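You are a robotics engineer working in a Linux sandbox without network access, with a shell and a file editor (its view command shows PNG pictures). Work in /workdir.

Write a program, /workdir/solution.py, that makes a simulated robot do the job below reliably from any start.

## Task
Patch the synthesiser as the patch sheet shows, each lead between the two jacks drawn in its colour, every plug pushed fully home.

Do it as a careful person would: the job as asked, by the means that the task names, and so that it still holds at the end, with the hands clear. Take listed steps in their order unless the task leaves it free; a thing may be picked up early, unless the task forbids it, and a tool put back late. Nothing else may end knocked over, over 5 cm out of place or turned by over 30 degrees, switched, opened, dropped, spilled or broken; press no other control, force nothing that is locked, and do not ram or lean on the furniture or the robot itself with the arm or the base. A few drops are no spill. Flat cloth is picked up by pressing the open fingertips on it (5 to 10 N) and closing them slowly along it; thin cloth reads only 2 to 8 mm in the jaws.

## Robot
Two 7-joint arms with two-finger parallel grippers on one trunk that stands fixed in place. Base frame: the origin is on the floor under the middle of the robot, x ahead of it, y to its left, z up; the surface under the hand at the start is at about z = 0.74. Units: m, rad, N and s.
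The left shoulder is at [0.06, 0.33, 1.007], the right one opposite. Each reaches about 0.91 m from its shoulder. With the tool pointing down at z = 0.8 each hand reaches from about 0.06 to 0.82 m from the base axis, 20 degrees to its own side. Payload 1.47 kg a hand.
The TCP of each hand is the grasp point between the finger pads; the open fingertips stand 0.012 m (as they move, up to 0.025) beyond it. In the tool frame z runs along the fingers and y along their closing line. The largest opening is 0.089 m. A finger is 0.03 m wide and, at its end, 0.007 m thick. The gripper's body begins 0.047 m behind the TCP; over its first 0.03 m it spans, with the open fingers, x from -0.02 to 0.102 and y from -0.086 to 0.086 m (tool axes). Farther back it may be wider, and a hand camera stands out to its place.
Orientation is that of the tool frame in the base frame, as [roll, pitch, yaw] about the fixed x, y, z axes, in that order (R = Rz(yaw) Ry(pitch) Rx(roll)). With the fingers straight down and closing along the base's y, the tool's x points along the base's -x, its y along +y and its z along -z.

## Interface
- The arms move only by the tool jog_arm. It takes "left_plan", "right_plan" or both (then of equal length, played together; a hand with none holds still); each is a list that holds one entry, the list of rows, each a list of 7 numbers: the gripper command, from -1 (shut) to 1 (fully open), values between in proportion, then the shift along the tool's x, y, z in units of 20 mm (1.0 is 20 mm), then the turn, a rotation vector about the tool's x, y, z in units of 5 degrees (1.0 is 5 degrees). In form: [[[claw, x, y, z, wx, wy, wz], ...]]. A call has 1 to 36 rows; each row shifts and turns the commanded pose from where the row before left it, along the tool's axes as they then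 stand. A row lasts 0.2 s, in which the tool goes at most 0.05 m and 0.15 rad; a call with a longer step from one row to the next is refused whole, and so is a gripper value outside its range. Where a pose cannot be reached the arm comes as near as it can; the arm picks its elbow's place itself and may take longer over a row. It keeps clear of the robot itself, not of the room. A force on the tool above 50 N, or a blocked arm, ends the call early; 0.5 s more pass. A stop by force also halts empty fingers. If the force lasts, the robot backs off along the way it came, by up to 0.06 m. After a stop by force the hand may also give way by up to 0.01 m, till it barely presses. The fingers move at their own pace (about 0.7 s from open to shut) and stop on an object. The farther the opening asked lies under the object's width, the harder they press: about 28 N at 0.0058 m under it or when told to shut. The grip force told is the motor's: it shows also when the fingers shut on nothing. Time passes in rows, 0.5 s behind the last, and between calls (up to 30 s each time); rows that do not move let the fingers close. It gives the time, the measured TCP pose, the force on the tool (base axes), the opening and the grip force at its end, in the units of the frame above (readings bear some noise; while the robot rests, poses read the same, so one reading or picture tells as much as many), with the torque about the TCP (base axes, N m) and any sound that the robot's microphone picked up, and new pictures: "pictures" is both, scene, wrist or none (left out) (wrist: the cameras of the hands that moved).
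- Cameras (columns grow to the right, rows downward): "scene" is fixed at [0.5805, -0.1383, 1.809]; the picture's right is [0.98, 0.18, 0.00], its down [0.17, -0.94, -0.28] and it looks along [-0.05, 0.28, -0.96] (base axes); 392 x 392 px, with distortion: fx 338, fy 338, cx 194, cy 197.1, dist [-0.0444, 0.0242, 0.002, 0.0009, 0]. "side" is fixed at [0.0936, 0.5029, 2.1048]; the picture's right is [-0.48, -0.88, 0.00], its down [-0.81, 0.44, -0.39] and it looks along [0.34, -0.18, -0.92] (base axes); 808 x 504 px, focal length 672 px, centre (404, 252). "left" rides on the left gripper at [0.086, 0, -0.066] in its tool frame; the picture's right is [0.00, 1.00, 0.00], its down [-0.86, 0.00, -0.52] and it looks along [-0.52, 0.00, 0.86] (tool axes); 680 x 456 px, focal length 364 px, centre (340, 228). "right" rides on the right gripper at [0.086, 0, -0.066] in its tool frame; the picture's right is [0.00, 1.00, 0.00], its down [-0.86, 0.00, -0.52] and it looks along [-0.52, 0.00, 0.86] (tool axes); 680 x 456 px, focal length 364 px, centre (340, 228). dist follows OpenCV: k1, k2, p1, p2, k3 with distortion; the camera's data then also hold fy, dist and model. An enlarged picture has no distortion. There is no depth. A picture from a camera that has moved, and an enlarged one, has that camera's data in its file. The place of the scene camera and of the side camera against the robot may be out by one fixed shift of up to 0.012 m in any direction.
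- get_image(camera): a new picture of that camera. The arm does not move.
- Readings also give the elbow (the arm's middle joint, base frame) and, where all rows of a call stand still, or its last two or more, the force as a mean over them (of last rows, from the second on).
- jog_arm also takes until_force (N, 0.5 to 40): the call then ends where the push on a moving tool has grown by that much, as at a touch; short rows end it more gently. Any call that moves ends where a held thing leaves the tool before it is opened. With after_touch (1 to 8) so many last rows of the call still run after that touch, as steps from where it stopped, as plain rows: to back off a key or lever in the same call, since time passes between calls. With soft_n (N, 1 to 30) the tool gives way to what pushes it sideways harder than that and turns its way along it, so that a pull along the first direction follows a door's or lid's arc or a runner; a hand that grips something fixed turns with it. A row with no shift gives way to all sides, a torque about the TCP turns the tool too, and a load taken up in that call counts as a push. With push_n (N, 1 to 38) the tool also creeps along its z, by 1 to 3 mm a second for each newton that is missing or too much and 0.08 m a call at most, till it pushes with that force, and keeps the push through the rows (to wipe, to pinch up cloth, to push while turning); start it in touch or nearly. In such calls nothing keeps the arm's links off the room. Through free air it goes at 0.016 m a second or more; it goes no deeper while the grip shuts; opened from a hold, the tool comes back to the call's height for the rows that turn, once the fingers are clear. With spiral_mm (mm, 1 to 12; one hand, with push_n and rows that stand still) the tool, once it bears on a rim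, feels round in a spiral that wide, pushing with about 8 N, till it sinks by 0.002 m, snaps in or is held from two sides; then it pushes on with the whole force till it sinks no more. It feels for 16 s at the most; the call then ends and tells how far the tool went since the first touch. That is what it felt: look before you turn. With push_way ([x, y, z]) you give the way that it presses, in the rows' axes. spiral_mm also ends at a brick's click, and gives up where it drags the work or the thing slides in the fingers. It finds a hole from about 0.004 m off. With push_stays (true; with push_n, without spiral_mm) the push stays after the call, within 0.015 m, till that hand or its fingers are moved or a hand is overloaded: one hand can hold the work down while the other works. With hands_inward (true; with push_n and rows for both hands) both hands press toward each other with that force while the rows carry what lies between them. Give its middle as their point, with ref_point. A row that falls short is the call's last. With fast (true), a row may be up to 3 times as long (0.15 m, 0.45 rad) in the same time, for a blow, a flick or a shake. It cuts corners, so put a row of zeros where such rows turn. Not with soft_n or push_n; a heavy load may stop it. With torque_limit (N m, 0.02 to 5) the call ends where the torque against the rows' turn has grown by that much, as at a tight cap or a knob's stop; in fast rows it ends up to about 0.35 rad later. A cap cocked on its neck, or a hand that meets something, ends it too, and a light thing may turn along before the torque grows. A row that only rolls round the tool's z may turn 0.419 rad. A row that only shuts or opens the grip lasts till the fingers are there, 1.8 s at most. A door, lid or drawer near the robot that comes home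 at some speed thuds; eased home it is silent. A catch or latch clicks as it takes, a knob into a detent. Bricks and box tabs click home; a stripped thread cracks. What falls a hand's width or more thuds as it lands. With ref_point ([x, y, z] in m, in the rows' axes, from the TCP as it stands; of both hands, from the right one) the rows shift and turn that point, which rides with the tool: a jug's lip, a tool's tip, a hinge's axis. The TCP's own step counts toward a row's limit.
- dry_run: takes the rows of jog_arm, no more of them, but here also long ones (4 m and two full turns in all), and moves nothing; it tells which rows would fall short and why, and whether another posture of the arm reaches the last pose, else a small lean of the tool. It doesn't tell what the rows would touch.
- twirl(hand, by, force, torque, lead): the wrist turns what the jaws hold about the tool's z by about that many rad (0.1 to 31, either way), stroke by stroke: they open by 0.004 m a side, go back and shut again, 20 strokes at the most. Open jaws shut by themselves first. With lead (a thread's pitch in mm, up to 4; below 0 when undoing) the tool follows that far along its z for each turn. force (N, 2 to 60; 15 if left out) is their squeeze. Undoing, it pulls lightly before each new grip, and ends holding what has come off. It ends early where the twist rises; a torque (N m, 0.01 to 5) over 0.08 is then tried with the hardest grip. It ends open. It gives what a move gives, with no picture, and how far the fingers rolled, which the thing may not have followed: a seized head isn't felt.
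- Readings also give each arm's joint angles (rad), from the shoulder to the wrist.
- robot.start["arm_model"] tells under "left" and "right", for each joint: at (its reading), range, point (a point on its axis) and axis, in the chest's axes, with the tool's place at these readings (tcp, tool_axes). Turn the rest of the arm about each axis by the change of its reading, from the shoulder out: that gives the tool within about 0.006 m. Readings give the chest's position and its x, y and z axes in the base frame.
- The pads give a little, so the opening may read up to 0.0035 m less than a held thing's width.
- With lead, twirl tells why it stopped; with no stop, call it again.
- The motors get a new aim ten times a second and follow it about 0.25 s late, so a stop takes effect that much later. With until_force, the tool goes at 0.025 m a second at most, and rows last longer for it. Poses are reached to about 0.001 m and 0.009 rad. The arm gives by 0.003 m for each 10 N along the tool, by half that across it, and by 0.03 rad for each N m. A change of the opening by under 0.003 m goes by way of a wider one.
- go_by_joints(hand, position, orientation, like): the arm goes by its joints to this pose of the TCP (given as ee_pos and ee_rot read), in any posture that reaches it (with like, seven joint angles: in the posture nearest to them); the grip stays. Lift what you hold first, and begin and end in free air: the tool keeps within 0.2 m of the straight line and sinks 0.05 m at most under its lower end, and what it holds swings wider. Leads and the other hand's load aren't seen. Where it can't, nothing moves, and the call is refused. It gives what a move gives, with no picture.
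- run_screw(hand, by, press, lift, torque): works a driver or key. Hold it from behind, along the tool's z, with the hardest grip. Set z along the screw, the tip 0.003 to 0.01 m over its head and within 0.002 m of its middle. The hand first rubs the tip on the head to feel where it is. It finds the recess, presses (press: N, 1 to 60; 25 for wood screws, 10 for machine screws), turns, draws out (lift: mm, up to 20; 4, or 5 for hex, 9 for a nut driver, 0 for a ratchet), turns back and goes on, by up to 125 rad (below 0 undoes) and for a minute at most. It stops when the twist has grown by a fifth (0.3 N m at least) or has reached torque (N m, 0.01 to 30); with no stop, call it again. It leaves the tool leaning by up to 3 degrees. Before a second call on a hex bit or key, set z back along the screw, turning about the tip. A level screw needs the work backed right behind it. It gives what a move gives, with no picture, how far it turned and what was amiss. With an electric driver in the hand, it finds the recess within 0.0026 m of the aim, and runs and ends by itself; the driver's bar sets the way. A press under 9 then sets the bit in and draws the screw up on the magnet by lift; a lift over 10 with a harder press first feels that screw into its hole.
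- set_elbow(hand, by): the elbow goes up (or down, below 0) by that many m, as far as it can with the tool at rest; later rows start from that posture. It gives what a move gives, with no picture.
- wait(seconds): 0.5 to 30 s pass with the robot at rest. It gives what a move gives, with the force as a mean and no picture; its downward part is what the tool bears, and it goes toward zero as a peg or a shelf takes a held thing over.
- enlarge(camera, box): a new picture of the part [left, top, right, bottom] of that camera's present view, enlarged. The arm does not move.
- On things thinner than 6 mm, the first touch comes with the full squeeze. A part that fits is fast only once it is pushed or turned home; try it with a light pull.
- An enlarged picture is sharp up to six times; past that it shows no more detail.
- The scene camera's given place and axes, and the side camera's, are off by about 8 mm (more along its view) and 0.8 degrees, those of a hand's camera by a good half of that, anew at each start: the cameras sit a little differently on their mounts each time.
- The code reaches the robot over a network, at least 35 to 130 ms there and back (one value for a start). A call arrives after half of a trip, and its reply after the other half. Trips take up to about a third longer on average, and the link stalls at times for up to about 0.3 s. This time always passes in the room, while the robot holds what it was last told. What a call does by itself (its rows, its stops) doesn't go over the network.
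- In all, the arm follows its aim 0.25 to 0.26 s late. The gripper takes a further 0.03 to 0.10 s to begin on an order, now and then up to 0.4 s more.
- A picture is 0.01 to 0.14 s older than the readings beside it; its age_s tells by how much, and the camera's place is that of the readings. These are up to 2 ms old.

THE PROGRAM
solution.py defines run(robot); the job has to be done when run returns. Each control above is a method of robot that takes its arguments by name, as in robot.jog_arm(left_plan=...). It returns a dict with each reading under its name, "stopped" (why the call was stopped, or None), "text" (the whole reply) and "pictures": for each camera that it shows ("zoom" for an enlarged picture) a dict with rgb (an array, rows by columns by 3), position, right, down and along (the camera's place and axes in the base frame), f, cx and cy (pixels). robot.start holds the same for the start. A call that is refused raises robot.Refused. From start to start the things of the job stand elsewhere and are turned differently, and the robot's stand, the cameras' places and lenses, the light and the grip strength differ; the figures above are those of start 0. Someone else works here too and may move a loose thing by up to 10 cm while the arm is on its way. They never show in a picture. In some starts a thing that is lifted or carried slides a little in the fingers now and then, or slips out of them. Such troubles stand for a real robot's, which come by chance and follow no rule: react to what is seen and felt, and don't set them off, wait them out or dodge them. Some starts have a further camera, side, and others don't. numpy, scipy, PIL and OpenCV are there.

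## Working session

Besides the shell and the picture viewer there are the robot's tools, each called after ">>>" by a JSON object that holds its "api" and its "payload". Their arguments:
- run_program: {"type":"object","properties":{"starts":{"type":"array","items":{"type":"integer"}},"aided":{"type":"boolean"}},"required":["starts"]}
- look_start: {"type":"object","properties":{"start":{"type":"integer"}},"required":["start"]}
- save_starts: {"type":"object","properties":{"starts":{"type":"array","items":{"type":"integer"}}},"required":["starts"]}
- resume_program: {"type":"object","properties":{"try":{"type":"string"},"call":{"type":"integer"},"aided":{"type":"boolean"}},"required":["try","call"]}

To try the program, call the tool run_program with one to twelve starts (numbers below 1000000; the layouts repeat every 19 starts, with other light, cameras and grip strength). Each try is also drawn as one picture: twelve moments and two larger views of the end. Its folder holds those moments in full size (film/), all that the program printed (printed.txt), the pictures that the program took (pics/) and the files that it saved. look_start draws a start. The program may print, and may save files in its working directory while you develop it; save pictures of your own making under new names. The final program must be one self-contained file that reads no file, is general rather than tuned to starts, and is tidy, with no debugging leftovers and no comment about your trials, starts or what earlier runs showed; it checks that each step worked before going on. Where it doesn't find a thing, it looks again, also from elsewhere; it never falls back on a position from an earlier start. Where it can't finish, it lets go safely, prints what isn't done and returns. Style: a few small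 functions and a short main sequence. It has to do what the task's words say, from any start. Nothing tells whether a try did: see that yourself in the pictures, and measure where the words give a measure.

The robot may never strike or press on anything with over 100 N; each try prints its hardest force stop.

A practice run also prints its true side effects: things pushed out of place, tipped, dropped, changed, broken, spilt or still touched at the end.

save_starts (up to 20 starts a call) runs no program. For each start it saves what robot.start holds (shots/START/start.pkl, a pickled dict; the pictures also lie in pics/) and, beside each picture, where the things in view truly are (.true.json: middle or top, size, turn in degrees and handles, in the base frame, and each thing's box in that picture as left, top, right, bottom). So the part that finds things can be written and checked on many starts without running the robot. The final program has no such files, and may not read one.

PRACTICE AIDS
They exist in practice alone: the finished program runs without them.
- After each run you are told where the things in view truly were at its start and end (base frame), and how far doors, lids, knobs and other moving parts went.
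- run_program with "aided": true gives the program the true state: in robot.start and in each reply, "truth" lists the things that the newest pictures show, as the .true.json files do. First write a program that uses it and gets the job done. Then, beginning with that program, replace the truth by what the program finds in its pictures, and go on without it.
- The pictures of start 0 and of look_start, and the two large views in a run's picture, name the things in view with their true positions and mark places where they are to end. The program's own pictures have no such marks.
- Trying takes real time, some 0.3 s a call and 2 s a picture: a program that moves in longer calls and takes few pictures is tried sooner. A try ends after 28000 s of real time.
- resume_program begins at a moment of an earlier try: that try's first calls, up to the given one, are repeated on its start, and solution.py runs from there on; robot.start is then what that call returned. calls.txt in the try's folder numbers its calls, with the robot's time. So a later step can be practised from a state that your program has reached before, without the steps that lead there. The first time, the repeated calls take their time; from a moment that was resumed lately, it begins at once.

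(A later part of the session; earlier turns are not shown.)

>>> {"api": "run_program", "payload": {"starts": [0,1,3,5,8,11,15,16], "aided": true}}

```text
start 0: the program ran to its end; ended at 35 s after 26 calls; force stops 0; side effects: none; picture: runs/005_start0/film.png
truly, at the start (base frame, m): synthesiser cable middle [0.718, -0.103, 0.751]; synthesiser cable plug middle [0.617, -0.086, 0.754], turned -90.0 degrees; synthesiser cable plug middle [0.618, -0.12, 0.754], turned -90.0 degrees; synthesiser cable middle [0.6, 0.552, 0.751]; synthesiser cable plug middle [0.584, 0.451, 0.754], turned 0.0 degrees; synthesiser cable plug middle [0.618, 0.451, 0.754], turned 0.0 degrees; synthesiser cable middle [0.719, -0.241, 0.751]; synthesiser cable plug middle [0.618, -0.224, 0.754], turned -90.0 degrees; synthesiser cable plug middle [0.619, -0.258, 0.754], turned -90.0 degrees; synthesiser cable middle [0.462, 0.55, 0.751]; synthesiser cable plug middle [0.446, 0.45, 0.754], turned 0.0 degrees; synthesiser cable plug middle [0.48, 0.45, 0.754], turned 0.0 degrees; synthesiser cable middle [0.669, 0.552, 0.751]; synthesiser cable plug middle [0.653, 0.451, 0.754], turned 0.0 degrees; synthesiser cable plug middle [0.687, 0.452, 0.754], turned 0.0 degrees; synthesiser cable middle [0.719, -0.172, 0.751]
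truly, at the end (base frame, m): synthesiser cable middle [0.718, -0.103, 0.751]; synthesiser cable plug middle [0.617, -0.086, 0.754], turned -90.0 degrees; synthesiser cable plug middle [0.618, -0.12, 0.754], turned -90.0 degrees; synthesiser cable middle [0.6, 0.552, 0.751]; synthesiser cable plug middle [0.584, 0.451, 0.754], turned 0.0 degrees; synthesiser cable plug middle [0.618, 0.451, 0.754], turned 0.0 degrees; synthesiser cable middle [0.719, -0.241, 0.751]; synthesiser cable plug middle [0.618, -0.224, 0.754], turned -90.0 degrees; synthesiser cable plug middle [0.619, -0.258, 0.754], turned -90.0 degrees; synthesiser cable middle [0.462, 0.55, 0.751]; synthesiser cable plug middle [0.446, 0.45, 0.754], turned 0.0 degrees; synthesiser cable plug middle [0.48, 0.45, 0.754], turned 0.0 degrees; synthesiser cable middle [0.669, 0.552, 0.751]; synthesiser cable plug middle [0.653, 0.451, 0.754], turned 0.0 degrees; synthesiser cable plug middle [0.687, 0.452, 0.754], turned 0.0 degrees; synthesiser cable middle [0.719, -0.172, 0.751]
_arm  real 1.6 t=8.8 
    left [0.513  0.3301 0.916 ] err [ 1.  -0.7  1.4] rot [ 1. -5.  0.] F [0.5, 0.4, -0.2] w 0.0103 q [-0.23  0.19 -0.11  2.08  0.78  1.3  -2.3 ] roll 2.07
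[7] get_image  real 1.5 t=None 
[8] jog_arm  real 1.5 t=11.0 
    left [0.5155 0.221  0.9489] err [ 0.4 -0.4  0.4] rot [-4.  0. -0.] F [0.3, 0.3, 1.1] w 0.0103 q [0.12 0.01 0.12 2.08 0.   1.04 0.88] roll -0.88
[9] get_image  real 1.8 t=None 
[10] jog_arm  real 2.3 t=13.2 
    left [0.5622 0.5086 0.9613] err [ 0.2  0.2 -2.5] rot [-1.  0.  1.] F [-0.7, -0.6, -0.2] w 0.0103 q [-0.42  0.3  -0.02  1.67  0.25  1.3  -2.1 ] roll 2.09
[11] get_image ltray real 1.2 t=None 
[12] jog_arm  real 1.0 t=14.7 
    left [0.5628 0.4697 0.8352] err [ 0.8 -0.3  2. ] rot [1. 2. 0.] F [0.3, 0.2, 0.1] w 0.0103 q [-0.25  0.34 -0.02  2.    0.01  0.8  -1.85] roll 1.84
[13] get_image ltray2 real 1.4 t=None 
[14] jog_arm  real 1.6 t=17.5 
    left [0.411  0.4386 1.0913] err [-1.  -0.4 -0.7] rot [1. 2. 0.] F [0.2, -0.2, -0.9] w 0.0103 q [-0.25 -0.37 -0.04  2.05 -0.01  1.46 -1.86] roll 1.87
[15] jog_arm  real 2.6 t=20.4 
    right [0.5004 0.1703 0.9679] err [-0.2  1.3  0.8] rot [ 2. -0. -0.] F [-0.2, 0.4, 0.1] w 0.0091 q [ 0.69  0.79  0.32  0.92 -0.23  1.46 -2.2 ] roll -2.29
[16] get_image  real 1.6 t=None 
[17] jog_arm  real 1.4 t=22.4 
    right [0.5116 0.1057 0.9452] err [-0.4 -0.2 -0.3] rot [-4. -0. -0.] F [0.4, 0.4, 0.0] w 0.0091 q [ 0.49  0.37  0.21  1.74  0.37  0.79 -1.12] roll -1.13
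[18] get_image  real 1.3 t=None 
[19] jog_arm  real 1.7 t=25.0 
    right [0.5122 0.0626 0.9443] err [ 0.2 -1.1  0.2] rot [-4. -2.  4.] F [1.1, -0.8, -0.5] w 0.0091 q [ 0.7   0.27 -0.11  1.88  0.67  0.8   1.73] roll 1.86
[20] get_image  real 1.4 t=None 
CAL [18, 17, 14, 14, 18, 12, 18] rms 0.32 [ 0.5172  0.2142  0.7914 -0.0267] [ -5.5  -0.3   2.7 -17.6  15.5 -43.1  -5.9   1.    2.2  -0.6  31.7 -25.5]
CAL [18, 17, 13, 0, 18, 12, 18] rms 0.16 [ 0.5186  0.2142  0.7905 -0.0548] [ -6.4   2.4   4.3  -8.    9.5 -14.3  -2.4   0.7   2.5  -0.4  14.   -1.3]
[21] jog_arm  real 4.7 t=33.3 
    right [ 0.5959 -0.1293  0.9641] err [ 0.2 -0.6 -0.1] rot [-1.  0. -4.] F [-0.7, 0.3, -0.4] w 0.0091 q [ 0.21  0.35  0.18  1.6  -0.06  1.2  -2.66] roll -2.7
[22] get_image rtray real 1.5 t=None 
[23] jog_arm  real 1.3 t=34.5 
    right [ 0.6238 -0.1113  0.8334] err [ 0.8 -0.2  0.2] rot [ 1. -0. -1.] F [0.1, 0.0, 1.3] w 0.0091 q [ 0.27  0.6   0.13  1.61 -0.09  0.94 -2.63] roll -2.68
[24] get_image rtray2 real 1.3 t=None 
[25] enlarge  real 1.1 t=None

start 1: the program ran to its end; ended at 34 s after 26 calls; force stops 0; side effects: none; picture: runs/005_start1/film.png
truly, at the start (base frame, m): synthesiser cable middle [0.718, -0.151, 0.751]; synthesiser cable plug middle [0.617, -0.134, 0.754], turned -90.0 degrees; synthesiser cable plug middle [0.617, -0.167, 0.754], turned -90.0 degrees; synthesiser cable middle [0.604, 0.502, 0.751]; synthesiser cable plug middle [0.588, 0.402, 0.754], turned 1.0 degrees; synthesiser cable plug middle [0.622, 0.402, 0.754], turned 1.0 degrees; synthesiser cable middle [0.718, -0.289, 0.751]; synthesiser cable plug middle [0.617, -0.272, 0.754], turned -90.0 degrees; synthesiser cable plug middle [0.617, -0.305, 0.754], turned -90.0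 degrees; synthesiser cable middle [0.466, 0.501, 0.751]; synthesiser cable plug middle [0.45, 0.4, 0.754], turned 1.0 degrees; synthesiser cable plug middle [0.484, 0.401, 0.754], turned 1.0 degrees; synthesiser cable middle [0.673, 0.503, 0.751]; synthesiser cable plug middle [0.657, 0.402, 0.754], turned 1.0 degrees; synthesiser cable plug middle [0.691, 0.403, 0.754], turned 1.0 degrees; synthesiser cable middle [0.718, -0.22, 0.751]
truly, at the end (base frame, m): synthesiser cable middle [0.718, -0.151, 0.751]; synthesiser cable plug middle [0.617, -0.134, 0.754], turned -90.0 degrees; synthesiser cable plug middle [0.617, -0.167, 0.754], turned -90.0 degrees; synthesiser cable middle [0.604, 0.502, 0.751]; synthesiser cable plug middle [0.588, 0.402, 0.754], turned 1.0 degrees; synthesiser cable plug middle [0.622, 0.402, 0.754], turned 1.0 degrees; synthesiser cable middle [0.718, -0.289, 0.751]; synthesiser cable plug middle [0.617, -0.272, 0.754], turned -90.0 degrees; synthesiser cable plug middle [0.617, -0.305, 0.754], turned -90.0 degrees; synthesiser cable middle [0.466, 0.501, 0.751]; synthesiser cable plug middle [0.45, 0.4, 0.754], turned 1.0 degrees; synthesiser cable plug middle [0.484, 0.401, 0.754], turned 1.0 degrees; synthesiser cable middle [0.673, 0.503, 0.751]; synthesiser cable plug middle [0.657, 0.402, 0.754], turned 1.0 degrees; synthesiser cable plug middle [0.691, 0.403, 0.754], turned 1.0 degrees; synthesiser cable middle [0.718, -0.22, 0.751]
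=None 
[6] jog_arm  real 2.1 t=7.5 
    left [0.5086 0.2578 0.9134] err [-0.4 -1.  -1.2] rot [-4.  2.  0.] F [0.7, 0.3, 0.4] w 0.0096 q [ 0.3   0.14 -0.5   2.17  0.9   1.23 -2.26] roll 1.98
[7] get_image  real 1.6 t=None 
[8] jog_arm  real 2.3 t=10.5 
    left [0.5112 0.1516 0.9487] err [-0.9  2.2  0.2] rot [-2.  5.  2.] F [-0.2, -0.4, 0.6] w 0.0096 q [ 0.62  0.07 -0.24  2.02  0.02  1.05  1.01] roll -1.02
[9] get_image  real 1.6 t=None 
[10] jog_arm  real 1.8 t=12.5 
    left [0.56   0.4362 0.965 ] err [ 1.  -0.2  1.2] rot [-1.  5.  5.] F [-1.1, -0.6, 0.2] w 0.0096 q [ 0.18  0.23 -0.56  1.79  0.39  1.27 -2.08] roll 1.98
[11] get_image ltray real 1.4 t=None 
[12] jog_arm  real 1.2 t=14.1 
    left [0.5595 0.4    0.8326] err [ 0.5  2.  -0.6] rot [-4.  2.  0.] F [0.7, -0.7, -0.5] w 0.0096 q [ 0.33  0.33 -0.49  2.07  0.22  0.79 -1.87] roll 1.71
[13] get_image ltray2 real 1.5 t=None 
[14] jog_arm  real 1.6 t=16.9 
    left [0.4089 0.3684 1.0923] err [-0.1  1.4  0.3] rot [-4.  2.  0.] F [1.0, 0.4, 0.6] w 0.0096 q [ 0.44 -0.48 -0.41  2.09 -0.18  1.5  -1.49] roll 1.68
[15] jog_arm  real 2.2 t=19.9 
    right [0.4976 0.0964 0.9678] err [-0.  -0.6  0.7] rot [-0. -2.  2.] F [-1.1, 0.0, 0.2] w 0.0091 q [ 0.84  0.49 -0.09  1.38  0.04  1.27 -2.39] roll -2.37
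[16] get_image  real 1.4 t=None 
[17] jog_arm  real 1.3 t=21.5 
    right [0.5081 0.0331 0.946 ] err [-0.9 -0.8  0.5] rot [-1. -0.  2.] F [-0.5, 0.8, 0.2] w 0.0091 q [ 0.74  0.22 -0.18  1.92  0.56  0.84 -1.35] roll -1.24
[18] get_image  real 1.4 t=None 
[19] jog_arm  real 3.2 t=24.7 
    right [ 0.5095 -0.0087  0.9443] err [ 0.5 -0.4  0.2] rot [-0. -3. -3.] F [0.1, -0.1, -0.2] w 0.0091 q [ 0.89  0.17 -0.44  2.02  0.74  0.86  1.57] roll 1.74
[20] get_image  real 1.7 t=None 
CAL [18, 17, 18, 16, 18, 12, 18] rms 0.15 [0.515  0.1483 0.79   0.0136] [-0.   2.1 12.5  1.1  4.9 -5.7  0.  -2.7 -0.5  2.3  8.  -8.3]
CAL [18, 17, 14, 16, 18, 12, 18] rms 0.11 [0.515  0.1483 0.7899 0.0131] [ 0.1  2.  12.6  0.8  4.3 -5.7  0.  -2.7 -0.4  2.5  8.  -7.9]
[21] jog_arm  real 4.8 t=32.8 
    right [ 0.5927 -0.1997  0.9645] err [-0.   1.   0.3] rot [-5.  0. -2.] F [0.4, -0.4, 0.8] w 0.0091 q [ 0.47  0.27 -0.26  1.72  0.08  1.16 -2.87] roll -2.82
[22] get_image rtray real 1.5 t=None 
[23] jog_arm  real 1.1 t=34.2 
    right [ 0.6194 -0.1828  0.8343] err [-0.6  0.3  1.1] rot [-4.  1.  3.] F [-0.4, 0.0, 0.1] w 0.0091 q [ 0.48  0.52 -0.26  1.75  0.17  0.9  -2.9 ] roll -2.8
[24] get_image rtray2 real 1.4 t=None 
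[25] enlarge  real 1.1 t=None

start 3: the program ran to its end; ended at 38 s after 26 calls; force stops 0; side effects: none; picture: runs/005_start3/film.png
truly, at the start (base frame, m): synthesiser cable middle [0.818, -0.151, 0.751]; synthesiser cable plug middle [0.717, -0.134, 0.754], turned -90.0 degrees; synthesiser cable plug middle [0.717, -0.167, 0.754], turned -90.0 degrees; synthesiser cable middle [0.685, 0.496, 0.751]; synthesiser cable plug middle [0.669, 0.395, 0.754], turned 1.0 degrees; synthesiser cable plug middle [0.703, 0.395, 0.754], turned 1.0 degrees; synthesiser cable middle [0.818, -0.289, 0.751]; synthesiser cable plug middle [0.717, -0.272, 0.754], turned -90.0 degrees; synthesiser cable plug middle [0.717, -0.305, 0.754], turned -90.0 degrees; synthesiser cable middle [0.547, 0.494, 0.751]; synthesiser cable plug middle [0.531, 0.393, 0.754], turned 1.0 degrees; synthesiser cable plug middle [0.565, 0.394, 0.754], turned 1.0 degrees; synthesiser cable middle [0.754, 0.496, 0.751]; synthesiser cable plug middle [0.738, 0.396, 0.754], turned 1.0 degrees; synthesiser cable plug middle [0.772, 0.396, 0.754], turned 1.0 degrees; synthesiser cable middle [0.818, -0.22, 0.751]
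truly, at the end (base frame, m): synthesiser cable middle [0.818, -0.151, 0.751]; synthesiser cable plug middle [0.717, -0.134, 0.754], turned -90.0 degrees; synthesiser cable plug middle [0.717, -0.167, 0.754], turned -90.0 degrees; synthesiser cable middle [0.685, 0.496, 0.751]; synthesiser cable plug middle [0.669, 0.395, 0.754], turned 1.0 degrees; synthesiser cable plug middle [0.703, 0.395, 0.754], turned 1.0 degrees; synthesiser cable middle [0.818, -0.289, 0.751]; synthesiser cable plug middle [0.717, -0.272, 0.754], turned -90.0 degrees; synthesiser cable plug middle [0.717, -0.305, 0.754], turned -90.0 degrees; synthesiser cable middle [0.547, 0.494, 0.751]; synthesiser cable plug middle [0.531, 0.393, 0.754], turned 1.0 degrees; synthesiser cable plug middle [0.565, 0.394, 0.754], turned 1.0 degrees; synthesiser cable middle [0.754, 0.496, 0.751]; synthesiser cable plug middle [0.738, 0.396, 0.754], turned 1.0 degrees; synthesiser cable plug middle [0.772, 0.396, 0.754], turned 1.0 degrees; synthesiser cable middle [0.818, -0.22, 0.751]
=None 
[6] jog_arm  real 1.3 t=11.2 
    left [0.6296 0.2433 0.915 ] err [ 0.6 -1.5  0.4] rot [-0.  2.  4.] F [0.9, 0.3, 0.9] w 0.0096 q [-0.3   0.48  0.22  1.7   0.75  1.18 -2.05] roll 1.93
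[7] get_image  real 1.7 t=None 
[8] jog_arm  real 1.8 t=13.3 
    left [0.6324 0.1355 0.9483] err [ 0.3  0.1 -0.2] rot [ 6.  4. -5.] F [0.2, 0.4, -0.2] w 0.0096 q [ 0.46  0.48 -0.17  1.45  0.08  1.22  0.93] roll -0.98
[9] get_image  real 1.6 t=None 
[10] jog_arm  real 1.6 t=15.5 
    left [0.679  0.4223 0.9638] err [ 0.  -0.1  0. ] rot [-1. -2.  3.] F [-0.3, -0.3, 0.5] w 0.0096 q [-0.28  0.61  0.07  1.2   0.22  1.39 -1.85] roll 1.9
[11] get_image ltray real 1.3 t=None 
[12] jog_arm  real 1.7 t=17.8 
    left [0.6785 0.3841 0.8334] err [-0.5  0.1  0.2] rot [2. 0. 3.] F [0.4, -0.8, -0.3] w 0.0096 q [-0.09  0.64  0.    1.53 -0.    0.97 -1.66] roll 1.66
[13] get_image ltray2 real 1.3 t=None 
[14] jog_arm  real 2.0 t=20.0 
    left [0.5288 0.3529 1.0927] err [-0.2 -0.1  0.7] rot [4. 0. 3.] F [-0.5, -0.4, 0.2] w 0.0096 q [-0.08 -0.03  0.03  1.72  0.    1.45 -1.62] roll 1.62
[15] jog_arm  real 3.2 t=23.5 
    right [0.6161 0.0822 0.9666] err [-1.5 -0.8 -0.5] rot [-4. -4.  2.] F [0.1, -0.2, -0.1] w 0.0096 q [ 0.57  1.06  0.31  0.44 -0.27  1.66 -2.44] roll -2.5
[16] get_image  real 1.2 t=None 
[17] jog_arm  real 1.1 t=25.3 
    right [0.6274 0.0203 0.9451] err [-1.6  0.4 -0.4] rot [3. 4. 2.] F [0.6, 0.5, -0.4] w 0.0096 q [ 0.21  0.58  0.31  1.43  0.28  0.98 -1.25] roll -1.35
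[18] get_image  real 1.5 t=None 
[19] jog_arm  real 1.5 t=27.8 
    right [ 0.6277 -0.0226  0.9433] err [-1.3 -0.3 -0.8] rot [-0. -3.  2.] F [-0.6, 0.2, 0.4] w 0.0096 q [ 0.44  0.49 -0.12  1.55  0.66  1.02  1.58] roll 1.66
[20] get_image  real 1.3 t=None 
CAL [18, 17, 12, 4, 18, 11, 18] rms 0.38 [0.6241 0.1391 0.7943 0.0668] [ -2.7  -6.3  -3.   -8.7  20.   19.3  -0.1   4.4   0.2  -1.1 -12.8   2.7]
CAL [18, 17, 0, 1, 18, 11, 18] rms 0.10 [0.6229 0.1406 0.791  0.0809] [ 2.3 -6.2 -0.3 -1.5 12.6  7.9 -2.1  3.   2.4  0.7 -1.2 -7.9]
[21] jog_arm  real 4.1 t=35.9 
    right [ 0.7121 -0.2137  0.9641] err [-0.6  1.  -0.1] rot [-4. -3. -7.] F [0.5, 0.4, 0.9] w 0.0096 q [-0.02  0.76  0.36  1.   -0.24  1.42 -2.78] roll -2.89
[22] get_image rtray real 1.5 t=None 
[23] jog_arm  real 0.8 t=37.5 
    right [ 0.7386 -0.1963  0.8333] err [-1.4  0.8  0.1] rot [-0.  0. -2.] F [0.1, 0.8, -0.6] w 0.0096 q [ 0.02  0.97  0.33  0.99 -0.29  1.21 -2.74] roll -2.86
[24] get_image rtray2 real 1.1 t=None 
[25] enlarge  real 0.8 t=None

start 5: the program ran to its end; ended at 32 s after 26 calls; force stops 0; side effects: none; picture: runs/005_start5/film.png
truly, at the start (base frame, m): synthesiser cable middle [0.718, -0.15, 0.751]; synthesiser cable plug middle [0.617, -0.133, 0.754], turned -90.0 degrees; synthesiser cable plug middle [0.617, -0.167, 0.754], turned -90.0 degrees; synthesiser cable middle [0.601, 0.494, 0.751]; synthesiser cable plug middle [0.584, 0.393, 0.754], turned 0.0 degrees; synthesiser cable plug middle [0.617, 0.393, 0.754], turned 0.0 degrees; synthesiser cable middle [0.718, -0.288, 0.751]; synthesiser cable plug middle [0.617, -0.271, 0.754], turned -90.0 degrees; synthesiser cable plug middle [0.617, -0.305, 0.754], turned -90.0 degrees; synthesiser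 cable middle [0.463, 0.494, 0.751]; synthesiser cable plug middle [0.446, 0.394, 0.754], turned 0.0 degrees; synthesiser cable plug middle [0.479, 0.394, 0.754], turned 0.0 degrees; synthesiser cable middle [0.67, 0.494, 0.751]; synthesiser cable plug middle [0.653, 0.393, 0.754], turned 0.0 degrees; synthesiser cable plug middle [0.686, 0.393, 0.754], turned 0.0 degrees; synthesiser cable middle [0.718, -0.219, 0.751]
truly, at the end (base frame, m): synthesiser cable middle [0.718, -0.15, 0.751]; synthesiser cable plug middle [0.617, -0.133, 0.754], turned -90.0 degrees; synthesiser cable plug middle [0.617, -0.167, 0.754], turned -90.0 degrees; synthesiser cable middle [0.601, 0.494, 0.751]; synthesiser cable plug middle [0.584, 0.393, 0.754], turned 0.0 degrees; synthesiser cable plug middle [0.617, 0.393, 0.754], turned 0.0 degrees; synthesiser cable middle [0.718, -0.288, 0.751]; synthesiser cable plug middle [0.617, -0.271, 0.754], turned -90.0 degrees; synthesiser cable plug middle [0.617, -0.305, 0.754], turned -90.0 degrees; synthesiser cable middle [0.463, 0.494, 0.751]; synthesiser cable plug middle [0.446, 0.394, 0.754], turned 0.0 degrees; synthesiser cable plug middle [0.479, 0.394, 0.754], turned 0.0 degrees; synthesiser cable middle [0.67, 0.494, 0.751]; synthesiser cable plug middle [0.653, 0.393, 0.754], turned 0.0 degrees; synthesiser cable plug middle [0.686, 0.393, 0.754], turned 0.0 degrees; synthesiser cable middle [0.718, -0.219, 0.751]
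[ 0. -4.  2.] F [0.5, -0.5, -0.2] w 0.0098 q [ 0.43  0.35 -0.85  1.72  0.52  1.33 -2.14] roll 1.96
[11] get_image ltray real 1.4 t=None 
[12] jog_arm  real 1.2 t=13.5 ['head pan, tilt: [0.23, 0.864]']
    left [0.5753 0.3964 0.8334] err [-0.7 -0.6  0.2] rot [ 2.  2. -2.] F [-0.1, 0.1, 0.4] w 0.0098 q [ 0.63  0.48 -0.83  2.    0.46  0.86 -2.02] roll 1.7
[13] get_image ltray2 real 1.3 t=None 
[14] jog_arm  real 2.2 t=16.3 ['the left forearm leant on something, up to 20 N', 'head pan, tilt: [0.23, 0.864]', 'stops so far: 1', 'stopped in row 7 (left hand): the arm was blocked (forearm on something outside); the commanded pose is now the measured one']
    left [0.4613 0.371  1.0299] err [ 35.3   5.  -62.1] rot [11.  0.  3.] F [0.2, -0.8, 0.4] w 0.0098 q [ 0.82 -0.39 -0.79  2.13 -0.29  1.3  -1.42] roll 1.68
[15] jog_arm  real 2.2 t=18.4 ['head pan, tilt: [0.23, 0.864]', 'stops so far: 1']
    right [0.5122 0.0962 0.9657] err [-2.4  0.2 -1.4] rot [ 6.  2. -2.] F [1.1, -0.6, 0.9] w 0.0106 q [ 0.7   0.54  0.07  1.3  -0.04  1.3  -2.36] roll -2.39
[16] get_image  real 1.5 t=None 
[17] jog_arm  real 1.3 t=20.1 ['head pan, tilt: [0.23, 0.864]', 'stops so far: 1']
    right [0.5237 0.0335 0.9456] err [-2.3  0.6  0.1] rot [ 5. -2.  2.] F [-0.2, 0.3, 0.1] w 0.0106 q [ 0.62  0.27 -0.07  1.86  0.52  0.86 -1.33] roll -1.25
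[18] get_image  real 1.3 t=None 
[19] jog_arm  real 1.6 t=22.6 ['head pan, tilt: [0.23, 0.864]', 'stops so far: 1']
    right [ 0.5235 -0.0084  0.9433] err [-2.5  0.9 -0.8] rot [-3.  1.  1.] F [-0.7, -0.1, 0.4] w 0.0106 q [ 0.82  0.21 -0.38  1.97  0.74  0.88  1.57] roll 1.74
[20] get_image  real 1.2 t=None 
CAL [18, 17, 17, 16, 18, 12, 18] rms 0.21 [0.5301 0.1512 0.7897 0.0061] [ 1.4  1.3  6.4 -1.1 10.3 -4.2 -2.6  6.   3.1 10.4  0.9  2.5]
CAL [18, 17, 16, 15, 18, 12, 18] rms 0.23 [0.5302 0.1512 0.7897 0.0048] [ 1.7  1.1  6.4 -1.9  9.2 -3.4 -2.5  6.2  3.2 11.2  0.6  3.3]
[21] jog_arm  real 4.0 t=30.6 ['head pan, tilt: [0.23, 0.864]', 'stops so far: 1']
    right [ 0.6076 -0.2008  0.9645] err [-2.1  0.9  0.3] rot [  2.   2. -13.] F [-0.7, 0.1, 0.5] w 0.0106 q [ 0.33  0.32 -0.11  1.64  0.04  1.19 -2.86] roll -2.83
[22] get_image rtray real 1.3 t=None 
[23] jog_arm  real 0.8 t=31.8 ['head pan, tilt: [0.23, 0.864]', 'stops so far: 1']
    right [ 0.6351 -0.1833  0.8345] err [-1.9  0.8  1.3] rot [ 6.  4. -7.] F [1.0, 0.4, 0.9] w 0.0106 q [ 0.35  0.56 -0.12  1.66  0.08  0.93 -2.86] roll -2.81
[24] get_image rtray2 real 1.1 t=None 
[25] enlarge  real 0.9 t=None

start 8: the program ran to its end; ended at 36 s after 26 calls; force stops 0; side effects: none; picture: runs/005_start8/film.png
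truly, at the start (base frame, m): synthesiser cable middle [0.718, -0.1, 0.751]; synthesiser cable plug middle [0.617, -0.083, 0.754], turned -90.0 degrees; synthesiser cable plug middle [0.617, -0.117, 0.754], turned -90.0 degrees; synthesiser cable middle [0.589, 0.541, 0.751]; synthesiser cable plug middle [0.572, 0.44, 0.754], turned 0.0 degrees; synthesiser cable plug middle [0.606, 0.44, 0.754], turned 0.0 degrees; synthesiser cable middle [0.718, -0.238, 0.751]; synthesiser cable plug middle [0.617, -0.221, 0.754], turned -90.0 degrees; synthesiser cable plug middle [0.617, -0.255, 0.754], turned -90.0 degrees; synthesiser cable middle [0.451, 0.541, 0.751]; synthesiser cable plug middle [0.434, 0.44, 0.754], turned 0.0 degrees; synthesiser cable plug middle [0.468, 0.44, 0.754], turned 0.0 degrees; synthesiser cable middle [0.658, 0.541, 0.751]; synthesiser cable plug middle [0.641, 0.44, 0.754], turned 0.0 degrees; synthesiser cable plug middle [0.675, 0.44, 0.754], turned 0.0 degrees; synthesiser cable middle [0.718, -0.169, 0.751]
truly, at the end (base frame, m): synthesiser cable middle [0.718, -0.1, 0.751]; synthesiser cable plug middle [0.617, -0.083, 0.754], turned -90.0 degrees; synthesiser cable plug middle [0.617, -0.117, 0.754], turned -90.0 degrees; synthesiser cable middle [0.589, 0.541, 0.751]; synthesiser cable plug middle [0.572, 0.44, 0.754], turned 0.0 degrees; synthesiser cable plug middle [0.606, 0.44, 0.754], turned 0.0 degrees; synthesiser cable middle [0.718, -0.238, 0.751]; synthesiser cable plug middle [0.617, -0.221, 0.754], turned -90.0 degrees; synthesiser cable plug middle [0.617, -0.255, 0.754], turned -90.0 degrees; synthesiser cable middle [0.451, 0.541, 0.751]; synthesiser cable plug middle [0.434, 0.44, 0.754], turned 0.0 degrees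; synthesiser cable plug middle [0.468, 0.44, 0.754], turned 0.0 degrees; synthesiser cable middle [0.658, 0.541, 0.751]; synthesiser cable plug middle [0.641, 0.44, 0.754], turned 0.0 degrees; synthesiser cable plug middle [0.675, 0.44, 0.754], turned 0.0 degrees; synthesiser cable middle [0.718, -0.169, 0.751]
 real 2.1 t=9.5 
    left [0.5113 0.3109 0.9119] err [ 1.3 -1.9 -2.7] rot [0. 2. 2.] F [-0.9, 0.3, 0.5] w 0.0103 q [-0.78  0.19  0.51  2.12  0.71  1.2  -2.23] roll 2.05
[7] get_image  real 1.7 t=None 
[8] jog_arm  real 2.3 t=11.9 
    left [0.5136 0.203  0.9486] err [ 0.5 -0.4  0.1] rot [-2.  2. -0.] F [0.0, -0.7, -0.4] w 0.0103 q [-0.39  0.03  0.67  2.07 -0.02  1.05  0.94] roll -0.92
[9] get_image  real 1.8 t=None 
[10] jog_arm  real 2.1 t=14.1 
    left [0.5613 0.4911 0.966 ] err [1.3 0.7 2.2] rot [ 4. -1.  5.] F [0.3, -0.8, 0.0] w 0.0103 q [-0.89  0.3   0.55  1.71  0.1   1.26 -1.96] roll 2.07
[11] get_image ltray real 1.4 t=None 
[12] jog_arm  real 1.3 t=16.4 
    left [0.5607 0.4532 0.8328] err [ 0.7  1.2 -0.4] rot [-2.  2.  4.] F [0.1, -0.4, 0.2] w 0.0103 q [-0.68  0.36  0.47  2.03 -0.22  0.8  -1.66] roll 1.82
[13] get_image ltray2 real 1.5 t=None 
[14] jog_arm  real 1.8 t=18.8 
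    left [0.4082 0.4218 1.0928] err [-1.8  0.8  0.8] rot [-1.  2.  4.] F [-0.6, -0.4, 1.2] w 0.0103 q [-0.78 -0.44  0.4   2.07  0.17  1.48 -2.  ] roll 1.83
[15] jog_arm  real 2.2 t=21.2 
    right [0.5001 0.149  0.9695] err [ 1.5 -2.   2.4] rot [2. 0. 4.] F [0.2, -0.6, 0.5] w 0.0099 q [ 0.67  0.69  0.27  1.08 -0.17  1.4  -2.23] roll -2.31
[16] get_image  real 1.5 t=None 
[17] jog_arm  real 1.2 t=22.9 
    right [0.5118 0.0877 0.9456] err [ 1.8 -0.2  0.1] rot [-1.  4.  6.] F [0.2, 0.2, 0.0] w 0.0099 q [ 0.53  0.33  0.14  1.79  0.42  0.8  -1.18] roll -1.15
[18] get_image  real 1.4 t=None 
[19] jog_arm  real 2.1 t=25.5 
    right [0.5102 0.0447 0.9459] err [ 0.2 -1.   1.8] rot [ 0. -0.  3.] F [-0.4, 0.2, 0.1] w 0.0099 q [ 0.71  0.24 -0.15  1.92  0.68  0.8   1.7 ] roll 1.84
[20] get_image  real 1.7 t=None 
CAL [18, 17, 18, 12, 18, 12, 18] rms 0.21 [ 0.5162  0.2056  0.7898 -0.0089] [ -0.4   4.4   1.2  -5.9  16.8 -18.4  -2.1  -1.2  -3.5  -1.9   2.5  -6.5]
CAL [18, 17, 16, 15, 18, 12, 18] rms 0.25 [ 0.5162  0.2056  0.79   -0.0101] [ -0.    4.4   1.2  -5.8  15.4 -17.9  -2.1  -1.2  -3.6  -2.4   2.1  -5.3]
[21] jog_arm  real 4.5 t=33.8 
    right [ 0.5934 -0.1476  0.9655] err [-0.3 -0.9  1.3] rot [ 2.  2. -2.] F [0.5, 0.3, 0.5] w 0.0099 q [ 0.24  0.32  0.1   1.64 -0.04  1.19 -2.7 ] roll -2.73
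[22] get_image rtray real 1.5 t=None 
[23] jog_arm  real 1.7 t=35.9 
    right [ 0.6251 -0.1318  0.8334] err [ 4.1 -2.7  0.2] rot [-1.  2.  0.] F [0.1, 0.1, -0.4] w 0.0099 q [ 0.29  0.57  0.06  1.64 -0.04  0.93 -2.69] roll -2.72
[24] get_image rtray2 real 1.5 t=None 
[25] enlarge  real 1.1 t=None

start 11: the program ran to its end; ended at 36 s after 26 calls; force stops 0; side effects: none; picture: runs/005_start11/film.png
truly, at the start (base frame, m): synthesiser cable middle [0.818, -0.15, 0.751]; synthesiser cable plug middle [0.717, -0.133, 0.754], turned -90.0 degrees; synthesiser cable plug middle [0.717, -0.167, 0.754], turned -90.0 degrees; synthesiser cable middle [0.689, 0.491, 0.751]; synthesiser cable plug middle [0.672, 0.39, 0.754], turned 0.0 degrees; synthesiser cable plug middle [0.706, 0.39, 0.754], turned 0.0 degrees; synthesiser cable middle [0.818, -0.288, 0.751]; synthesiser cable plug middle [0.717, -0.271, 0.754], turned -90.0 degrees; synthesiser cable plug middle [0.717, -0.305, 0.754], turned -90.0 degrees; synthesiser cable middle [0.551, 0.491, 0.751]; synthesiser cable plug middle [0.534, 0.39, 0.754], turned 0.0 degrees; synthesiser cable plug middle [0.568, 0.39, 0.754], turned 0.0 degrees; synthesiser cable middle [0.758, 0.491, 0.751]; synthesiser cable plug middle [0.741, 0.39, 0.754], turned 0.0 degrees; synthesiser cable plug middle [0.775, 0.39, 0.754], turned 0.0 degrees; synthesiser cable middle [0.818, -0.219, 0.751]
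truly, at the end (base frame, m): synthesiser cable middle [0.818, -0.15, 0.751]; synthesiser cable plug middle [0.717, -0.133, 0.754], turned -90.0 degrees; synthesiser cable plug middle [0.717, -0.167, 0.754], turned -90.0 degrees; synthesiser cable middle [0.689, 0.491, 0.751]; synthesiser cable plug middle [0.672, 0.39, 0.754], turned 0.0 degrees; synthesiser cable plug middle [0.706, 0.39, 0.754], turned 0.0 degrees; synthesiser cable middle [0.818, -0.288, 0.751]; synthesiser cable plug middle [0.717, -0.271, 0.754], turned -90.0 degrees; synthesiser cable plug middle [0.717, -0.305, 0.754], turned -90.0 degrees; synthesiser cable middle [0.551, 0.491, 0.751]; synthesiser cable plug middle [0.534, 0.39, 0.754], turned 0.0 degrees; synthesiser cable plug middle [0.568, 0.39, 0.754], turned 0.0 degrees; synthesiser cable middle [0.758, 0.491, 0.751]; synthesiser cable plug middle [0.741, 0.39, 0.754], turned 0.0 degrees; synthesiser cable plug middle [0.775, 0.39, 0.754], turned 0.0 degrees; synthesiser cable middle [0.818, -0.219, 0.751]
 real 1.9 t=None 
[6] jog_arm  real 1.2 t=8.7 
    left [0.6034 0.2524 0.9166] err [-0.6 -1.4  2. ] rot [-1. -1.  7.] F [0.8, -0.7, -0.1] w 0.009 q [ 0.24  0.43 -0.46  1.79  0.99  1.35 -2.21] roll 1.95
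[7] get_image  real 2.0 t=None 
[8] jog_arm  real 1.7 t=11.6 
    left [0.6073 0.144  0.9475] err [ 0.2 -0.4 -1. ] rot [2. 4. 2.] F [0.0, 0.6, -0.9] w 0.009 q [ 1.01  0.52 -0.86  1.59  0.41  1.22  0.71] roll -0.97
[9] get_image  real 1.6 t=None 
[10] jog_arm  real 1.7 t=14.4 
    left [0.6539 0.4294 0.9634] err [-0.1 -2.  -0.4] rot [1. 0. 3.] F [-0.3, -0.3, 0.5] w 0.009 q [ 0.1   0.57 -0.52  1.34  0.52  1.42 -2.05] roll 1.92
[11] get_image ltray real 1.3 t=None 
[12] jog_arm  real 1.9 t=16.6 
    left [0.6556 0.3934 0.8355] err [1.6 0.4 2.3] rot [ 0. -2.  0.] F [0.9, -1.4, -0.3] w 0.009 q [ 0.34  0.65 -0.55  1.63  0.39  0.98 -1.92] roll 1.68
[13] get_image ltray2 real 1.6 t=None 
[14] jog_arm  real 2.1 t=19.5 
    left [0.5026 0.3605 1.093 ] err [-1.4 -1.5  1. ] rot [ 0. -2.  0.] F [0.5, 0.6, -0.5] w 0.009 q [ 0.63 -0.14 -0.64  1.8  -0.09  1.45 -1.56] roll 1.64
[15] jog_arm  real 1.9 t=21.6 
    right [0.5941 0.0927 0.965 ] err [ 1.5  0.7 -2.1] rot [ 2. -4.  0.] F [0.4, -0.3, 1.7] w 0.0093 q [ 0.57  0.88  0.24  0.76 -0.18  1.52 -2.41] roll -2.47
[16] get_image  real 1.4 t=None 
[17] jog_arm  real 1.7 t=23.3 
    right [0.6036 0.0296 0.9447] err [-0.4  0.7 -0.8] rot [-4.  2.  4.] F [-0.3, 0.1, -0.2] w 0.0093 q [ 0.33  0.5   0.18  1.54  0.38  0.93 -1.28] roll -1.32
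[18] get_image  real 1.3 t=None 
[19] jog_arm  real 1.4 t=25.8 
    right [ 0.6029 -0.0135  0.9435] err [-1.1 -0.2 -0.6] rot [ 2. -5.  3.] F [0.9, 0.6, 0.1] w 0.0093 q [ 0.55  0.42 -0.2   1.66  0.7   0.98  1.57] roll 1.68
[20] get_image  real 1.4 t=None 
CAL [18, 17, 17, 17, 18, 12, 18] rms 0.19 [0.6082 0.1449 0.7887 0.0919] [-0.2  1.1  7.3 -2.2  7.1  5.7 -1.2  2.8  1.6  4.6 -9.4 10.5]
CAL [18, 17, 16, 17, 18, 12, 18] rms 0.19 [0.6081 0.1449 0.7888 0.0924] [-0.1  1.1  7.2 -2.1  7.   5.1 -1.2  2.6  1.5  3.8 -9.2 10.3]
[21] jog_arm  real 4.0 t=34.0 
    right [ 0.6886 -0.2053  0.9631] err [ 0.9  0.4 -1.1] rot [ 2. -1. -5.] F [0.0, -0.5, -0.2] w 0.0093 q [ 0.06  0.63  0.22  1.18 -0.13  1.34 -2.8 ] roll -2.86
[22] get_image rtray real 1.4 t=None 
[23] jog_arm  real 0.9 t=35.4 
    right [ 0.7142 -0.1863  0.8354] err [-0.8  1.8  2.2] rot [ 2. -0. -2.] F [1.2, 0.3, -0.6] w 0.0093 q [ 0.09  0.84  0.21  1.19 -0.18  1.12 -2.75] roll -2.84
[24] get_image rtray2 real 1.2 t=None 
[25] enlarge  real 0.9 t=None

start 15: the program ran to its end; ended at 35 s after 26 calls; force stops 0; side effects: none; picture: runs/005_start15/film.png
truly, at the start (base frame, m): synthesiser cable middle [0.718, -0.2, 0.751]; synthesiser cable plug middle [0.617, -0.183, 0.754], turned -90.0 degrees; synthesiser cable plug middle [0.617, -0.217, 0.754], turned -90.0 degrees; synthesiser cable middle [0.58, 0.444, 0.751]; synthesiser cable plug middle [0.557, 0.345, 0.754], turned -4.0 degrees; synthesiser cable plug middle [0.591, 0.343, 0.754], turned -4.0 degrees; synthesiser cable middle [0.718, -0.338, 0.751]; synthesiser cable plug middle [0.617, -0.321, 0.754], turned -90.0 degrees; synthesiser cable plug middle [0.617, -0.355, 0.754], turned -90.0 degrees; synthesiser cable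 middle [0.443, 0.453, 0.751]; synthesiser cable plug middle [0.419, 0.354, 0.754], turned -4.0 degrees; synthesiser cable plug middle [0.453, 0.352, 0.754], turned -4.0 degrees; synthesiser cable middle [0.649, 0.439, 0.751]; synthesiser cable plug middle [0.626, 0.34, 0.754], turned -4.0 degrees; synthesiser cable plug middle [0.659, 0.338, 0.754], turned -4.0 degrees; synthesiser cable middle [0.718, -0.269, 0.751]
truly, at the end (base frame, m): synthesiser cable middle [0.718, -0.2, 0.751]; synthesiser cable plug middle [0.617, -0.183, 0.754], turned -90.0 degrees; synthesiser cable plug middle [0.617, -0.217, 0.754], turned -90.0 degrees; synthesiser cable middle [0.58, 0.444, 0.751]; synthesiser cable plug middle [0.557, 0.345, 0.754], turned -4.0 degrees; synthesiser cable plug middle [0.591, 0.343, 0.754], turned -4.0 degrees; synthesiser cable middle [0.718, -0.338, 0.751]; synthesiser cable plug middle [0.617, -0.321, 0.754], turned -90.0 degrees; synthesiser cable plug middle [0.617, -0.355, 0.754], turned -90.0 degrees; synthesiser cable middle [0.443, 0.453, 0.751]; synthesiser cable plug middle [0.419, 0.354, 0.754], turned -4.0 degrees; synthesiser cable plug middle [0.453, 0.352, 0.754], turned -4.0 degrees; synthesiser cable middle [0.649, 0.439, 0.751]; synthesiser cable plug middle [0.626, 0.34, 0.754], turned -4.0 degrees; synthesiser cable plug middle [0.659, 0.338, 0.754], turned -4.0 degrees; synthesiser cable middle [0.718, -0.269, 0.751]
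e  real 1.7 t=None 
[6] jog_arm  real 2.0 t=9.3 
    left [0.5082 0.2028 0.9161] err [ 0.2 -0.   1.5] rot [ 3. -0.  0.] F [-0.5, 0.1, 1.1] w 0.0103 q [ 0.13  0.09 -0.18  2.22  0.93  1.11 -2.17] roll 1.9
[7] get_image  real 1.6 t=None 
[8] jog_arm  real 1.7 t=11.4 
    left [0.5117 0.0935 0.9491] err [0.6 0.1 0.6] rot [ 4.  2. -1.] F [0.1, 0.5, 0.2] w 0.0103 q [ 0.49  0.15 -0.    1.91 -0.    1.08  1.13] roll -1.13
[9] get_image  real 1.7 t=None 
[10] jog_arm  real 1.8 t=13.7 
    left [0.5574 0.3794 0.9638] err [-0.6 -1.   0. ] rot [2. 0. 0.] F [0.5, 0.1, 0.5] w 0.0103 q [-0.    0.14 -0.22  1.89  0.31  1.19 -1.92] roll 1.88
[11] get_image ltray real 1.4 t=None 
[12] jog_arm  real 0.9 t=15.1 
    left [0.5576 0.3408 0.8344] err [-0.4 -1.2  1.2] rot [-2.  0. -4.] F [0.0, 0.5, 1.0] w 0.0103 q [ 0.22  0.28 -0.25  2.1   0.1   0.77 -1.66] roll 1.59
[13] get_image ltray2 real 1.6 t=None 
[14] jog_arm  real 1.6 t=18.0 
    left [0.4089 0.311  1.0927] err [0.9 0.  0.7] rot [ 1.  2. -4.] F [-0.5, 0.0, 0.8] w 0.0103 q [ 0.3  -0.44 -0.19  2.1  -0.08  1.48 -1.43] roll 1.51
[15] jog_arm  real 2.2 t=20.7 
    right [0.4974 0.0398 0.9683] err [ 0.8 -1.2  1.2] rot [1. 0. 2.] F [-0.2, -0.7, -0.7] w 0.0105 q [ 0.9   0.36 -0.24  1.59  0.09  1.21 -2.5 ] roll -2.44
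[16] get_image  real 1.5 t=None 
[17] jog_arm  real 2.1 t=23.1 
    right [ 0.5074 -0.0222  0.9447] err [-0.6 -0.1 -0.8] rot [ 2.  4. -0.] F [0.2, 0.4, 0.7] w 0.0105 q [ 0.8   0.14 -0.33  2.02  0.59  0.87 -1.46] roll -1.34
[18] get_image  real 1.6 t=None 
[19] jog_arm  real 1.9 t=25.6 
    right [ 0.5075 -0.0648  0.9444] err [-0.5 -0.5  0.3] rot [ 4. -1.  4.] F [0.0, -0.4, 0.9] w 0.0105 q [ 0.93  0.09 -0.57  2.11  0.72  0.89  1.49] roll 1.65
[20] get_image  real 1.5 t=None 
CAL [18, 17, 17, 11, 18, 12, 18] rms 0.25 [0.5145 0.0952 0.7905 0.1254] [ 0.6  5.5 -1.2 -1.9 11.1  1.9  0.2  0.1 14.1 -1.6  4.6 -4.2]
CAL [18, 17, 16, 17, 18, 12, 18] rms 0.29 [0.5146 0.0951 0.7905 0.124 ] [ 0.7  5.2 -1.2 -3.2 10.1  3.1  0.5  0.4 14.  -0.6  3.  -3.2]
[21] jog_arm  real 5.5 t=34.0 
    right [ 0.5916 -0.2564  0.9635] err [-0.1  0.3 -0.7] rot [-4.  0. -2.] F [0.3, -0.4, 0.4] w 0.0105 q [ 0.48  0.24 -0.38  1.77  0.1   1.15 -2.99] roll -2.92
[22] get_image rtray real 1.6 t=None 
[23] jog_arm  real 1.4 t=35.2 
    right [ 0.6188 -0.2389  0.8333] err [-0.2  0.2  0.1] rot [-4. -0.  2.] F [-0.2, 0.8, 1.3] w 0.0105 q [ 0.48  0.5  -0.36  1.8   0.23  0.88 -3.04] roll -2.89
[24] get_image rtray2 real 1.4 t=None 
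[25] enlarge  real 1.1 t=None

start 16: the program ran to its end; ended at 37 s after 26 calls; force stops 0; side effects: none; picture: runs/005_start16/film.png
truly, at the start (base frame, m): synthesiser cable middle [0.818, -0.201, 0.751]; synthesiser cable plug middle [0.717, -0.184, 0.754], turned -90.0 degrees; synthesiser cable plug middle [0.717, -0.217, 0.754], turned -90.0 degrees; synthesiser cable middle [0.704, 0.453, 0.751]; synthesiser cable plug middle [0.69, 0.352, 0.754], turned 2.0 degrees; synthesiser cable plug middle [0.724, 0.353, 0.754], turned 2.0 degrees; synthesiser cable middle [0.818, -0.339, 0.751]; synthesiser cable plug middle [0.717, -0.322, 0.754], turned -90.0 degrees; synthesiser cable plug middle [0.717, -0.355, 0.754], turned -90.0 degrees; synthesiser cable middle [0.566, 0.449, 0.751]; synthesiser cable plug middle [0.552, 0.348, 0.754], turned 2.0 degrees; synthesiser cable plug middle [0.586, 0.349, 0.754], turned 2.0 degrees; synthesiser cable middle [0.773, 0.455, 0.751]; synthesiser cable plug middle [0.759, 0.354, 0.754], turned 2.0 degrees; synthesiser cable plug middle [0.793, 0.355, 0.754], turned 2.0 degrees; synthesiser cable middle [0.818, -0.27, 0.751]
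truly, at the end (base frame, m): synthesiser cable middle [0.818, -0.201, 0.751]; synthesiser cable plug middle [0.717, -0.184, 0.754], turned -90.0 degrees; synthesiser cable plug middle [0.717, -0.217, 0.754], turned -90.0 degrees; synthesiser cable middle [0.704, 0.453, 0.751]; synthesiser cable plug middle [0.69, 0.352, 0.754], turned 2.0 degrees; synthesiser cable plug middle [0.724, 0.353, 0.754], turned 2.0 degrees; synthesiser cable middle [0.818, -0.339, 0.751]; synthesiser cable plug middle [0.717, -0.322, 0.754], turned -90.0 degrees; synthesiser cable plug middle [0.717, -0.355, 0.754], turned -90.0 degrees; synthesiser cable middle [0.566, 0.449, 0.751]; synthesiser cable plug middle [0.552, 0.348, 0.754], turned 2.0 degrees; synthesiser cable plug middle [0.586, 0.349, 0.754], turned 2.0 degrees; synthesiser cable middle [0.773, 0.455, 0.751]; synthesiser cable plug middle [0.759, 0.354, 0.754], turned 2.0 degrees; synthesiser cable plug middle [0.793, 0.355, 0.754], turned 2.0 degrees; synthesiser cable middle [0.818, -0.27, 0.751]
1.7 t=None 
[6] jog_arm  real 1.6 t=9.3 
    left [0.6169 0.2089 0.9152] err [-0.1 -1.9  0.6] rot [0. 2. 2.] F [0.2, -0.4, -0.8] w 0.0093 q [-0.05  0.42 -0.01  1.77  0.87  1.18 -2.08] roll 1.89
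[7] get_image  real 1.8 t=None 
[8] jog_arm  real 1.6 t=12.1 
    left [0.6213 0.1025 0.949 ] err [1.2 1.1 0.5] rot [-2.  4.  2.] F [-0.5, 0.5, 0.3] w 0.0093 q [ 0.69  0.51 -0.4   1.45  0.2   1.22  0.91] roll -1.03
[9] get_image  real 1.6 t=None 
[10] jog_arm  real 1.8 t=14.9 
    left [0.6692 0.3883 0.9625] err [ 2.2 -0.1 -1.3] rot [ 1. -2.  2.] F [-0.2, 0.5, 0.3] w 0.0093 q [-0.08  0.54 -0.15  1.33  0.34  1.35 -1.87] roll 1.86
[11] get_image ltray real 1.3 t=None 
[12] jog_arm  real 1.9 t=17.1 
    left [0.6684 0.3519 0.833 ] err [ 1.4  1.9 -0.2] rot [-2.  4.  0.] F [-0.7, -0.2, 0.0] w 0.0093 q [ 0.11  0.61 -0.19  1.59  0.14  0.95 -1.69] roll 1.61
[13] get_image ltray2 real 1.3 t=None 
[14] jog_arm  real 1.7 t=19.9 
    left [0.518  0.3195 1.0902] err [ 1.   0.5 -1.8] rot [-2. -0.  0.] F [-0.6, -1.6, -0.4] w 0.0093 q [ 0.2  -0.07 -0.17  1.76 -0.01  1.45 -1.54] roll 1.55
[15] jog_arm  real 1.5 t=22.0 
    right [0.6071 0.0513 0.9691] err [1.5 2.3 2. ] rot [4. 0. 5.] F [-0.9, -0.1, 0.6] w 0.0102 q [ 0.62  0.78 -0.02  0.92  0.01  1.46 -2.53] roll -2.53
[16] get_image  real 1.4 t=None 
[17] jog_arm  real 1.5 t=23.6 
    right [ 0.6174 -0.013   0.9467] err [0.4 1.1 1.2] rot [1. 1. 7.] F [0.3, 0.4, 0.7] w 0.0102 q [ 0.52  0.48 -0.15  1.54  0.56  1.03 -1.45] roll -1.39
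[18] get_image  real 1.6 t=None 
[19] jog_arm  real 1.5 t=26.2 
    right [ 0.6177 -0.0548  0.9445] err [0.7 1.5 0.4] rot [-0. -0.  0.] F [0.1, -0.1, -0.4] w 0.0102 q [ 0.75  0.48 -0.56  1.62  0.86  1.12  1.43] roll 1.62
[20] get_image  real 1.3 t=None 
CAL [18, 17, 17, 2, 18, 6, 16] rms 0.17 [0.6236 0.099  0.7884 0.0724] [ -2.2   3.7   3.2  -1.6   4.8  14.5  -1.9   0.6  -4.4  -3.1 -11.5  -1.5]
CAL [18, 17, 14, 17, 18, 12, 18] rms 0.22 [0.624  0.0989 0.7884 0.0801] [-2.   3.9  3.4 -1.   4.1  6.6 -5.1  0.9 -3.8 -3.5 -1.6 -5.5]
[21] jog_arm  real 4.1 t=34.8 
    right [ 0.6999 -0.2476  0.9652] err [-0.8  1.1  1. ] rot [-0. -0.  0.] F [-0.2, 0.1, -0.1] w 0.0102 q [ 0.17  0.64 -0.06  1.14  0.04  1.35 -2.95] roll -2.93
[22] get_image rtray real 1.4 t=None 
[23] jog_arm  real 1.2 t=36.8 
    right [ 0.728  -0.2294  0.8362] err [0.  1.7 3. ] rot [-0. -0.  1.] F [-0.1, -0.1, -0.3] w 0.0102 q [ 0.2   0.86 -0.08  1.15  0.07  1.13 -2.94] roll -2.9
[24] get_image rtray2 real 1.2 t=None 
[25] enlarge  real 0.9 t=None
```

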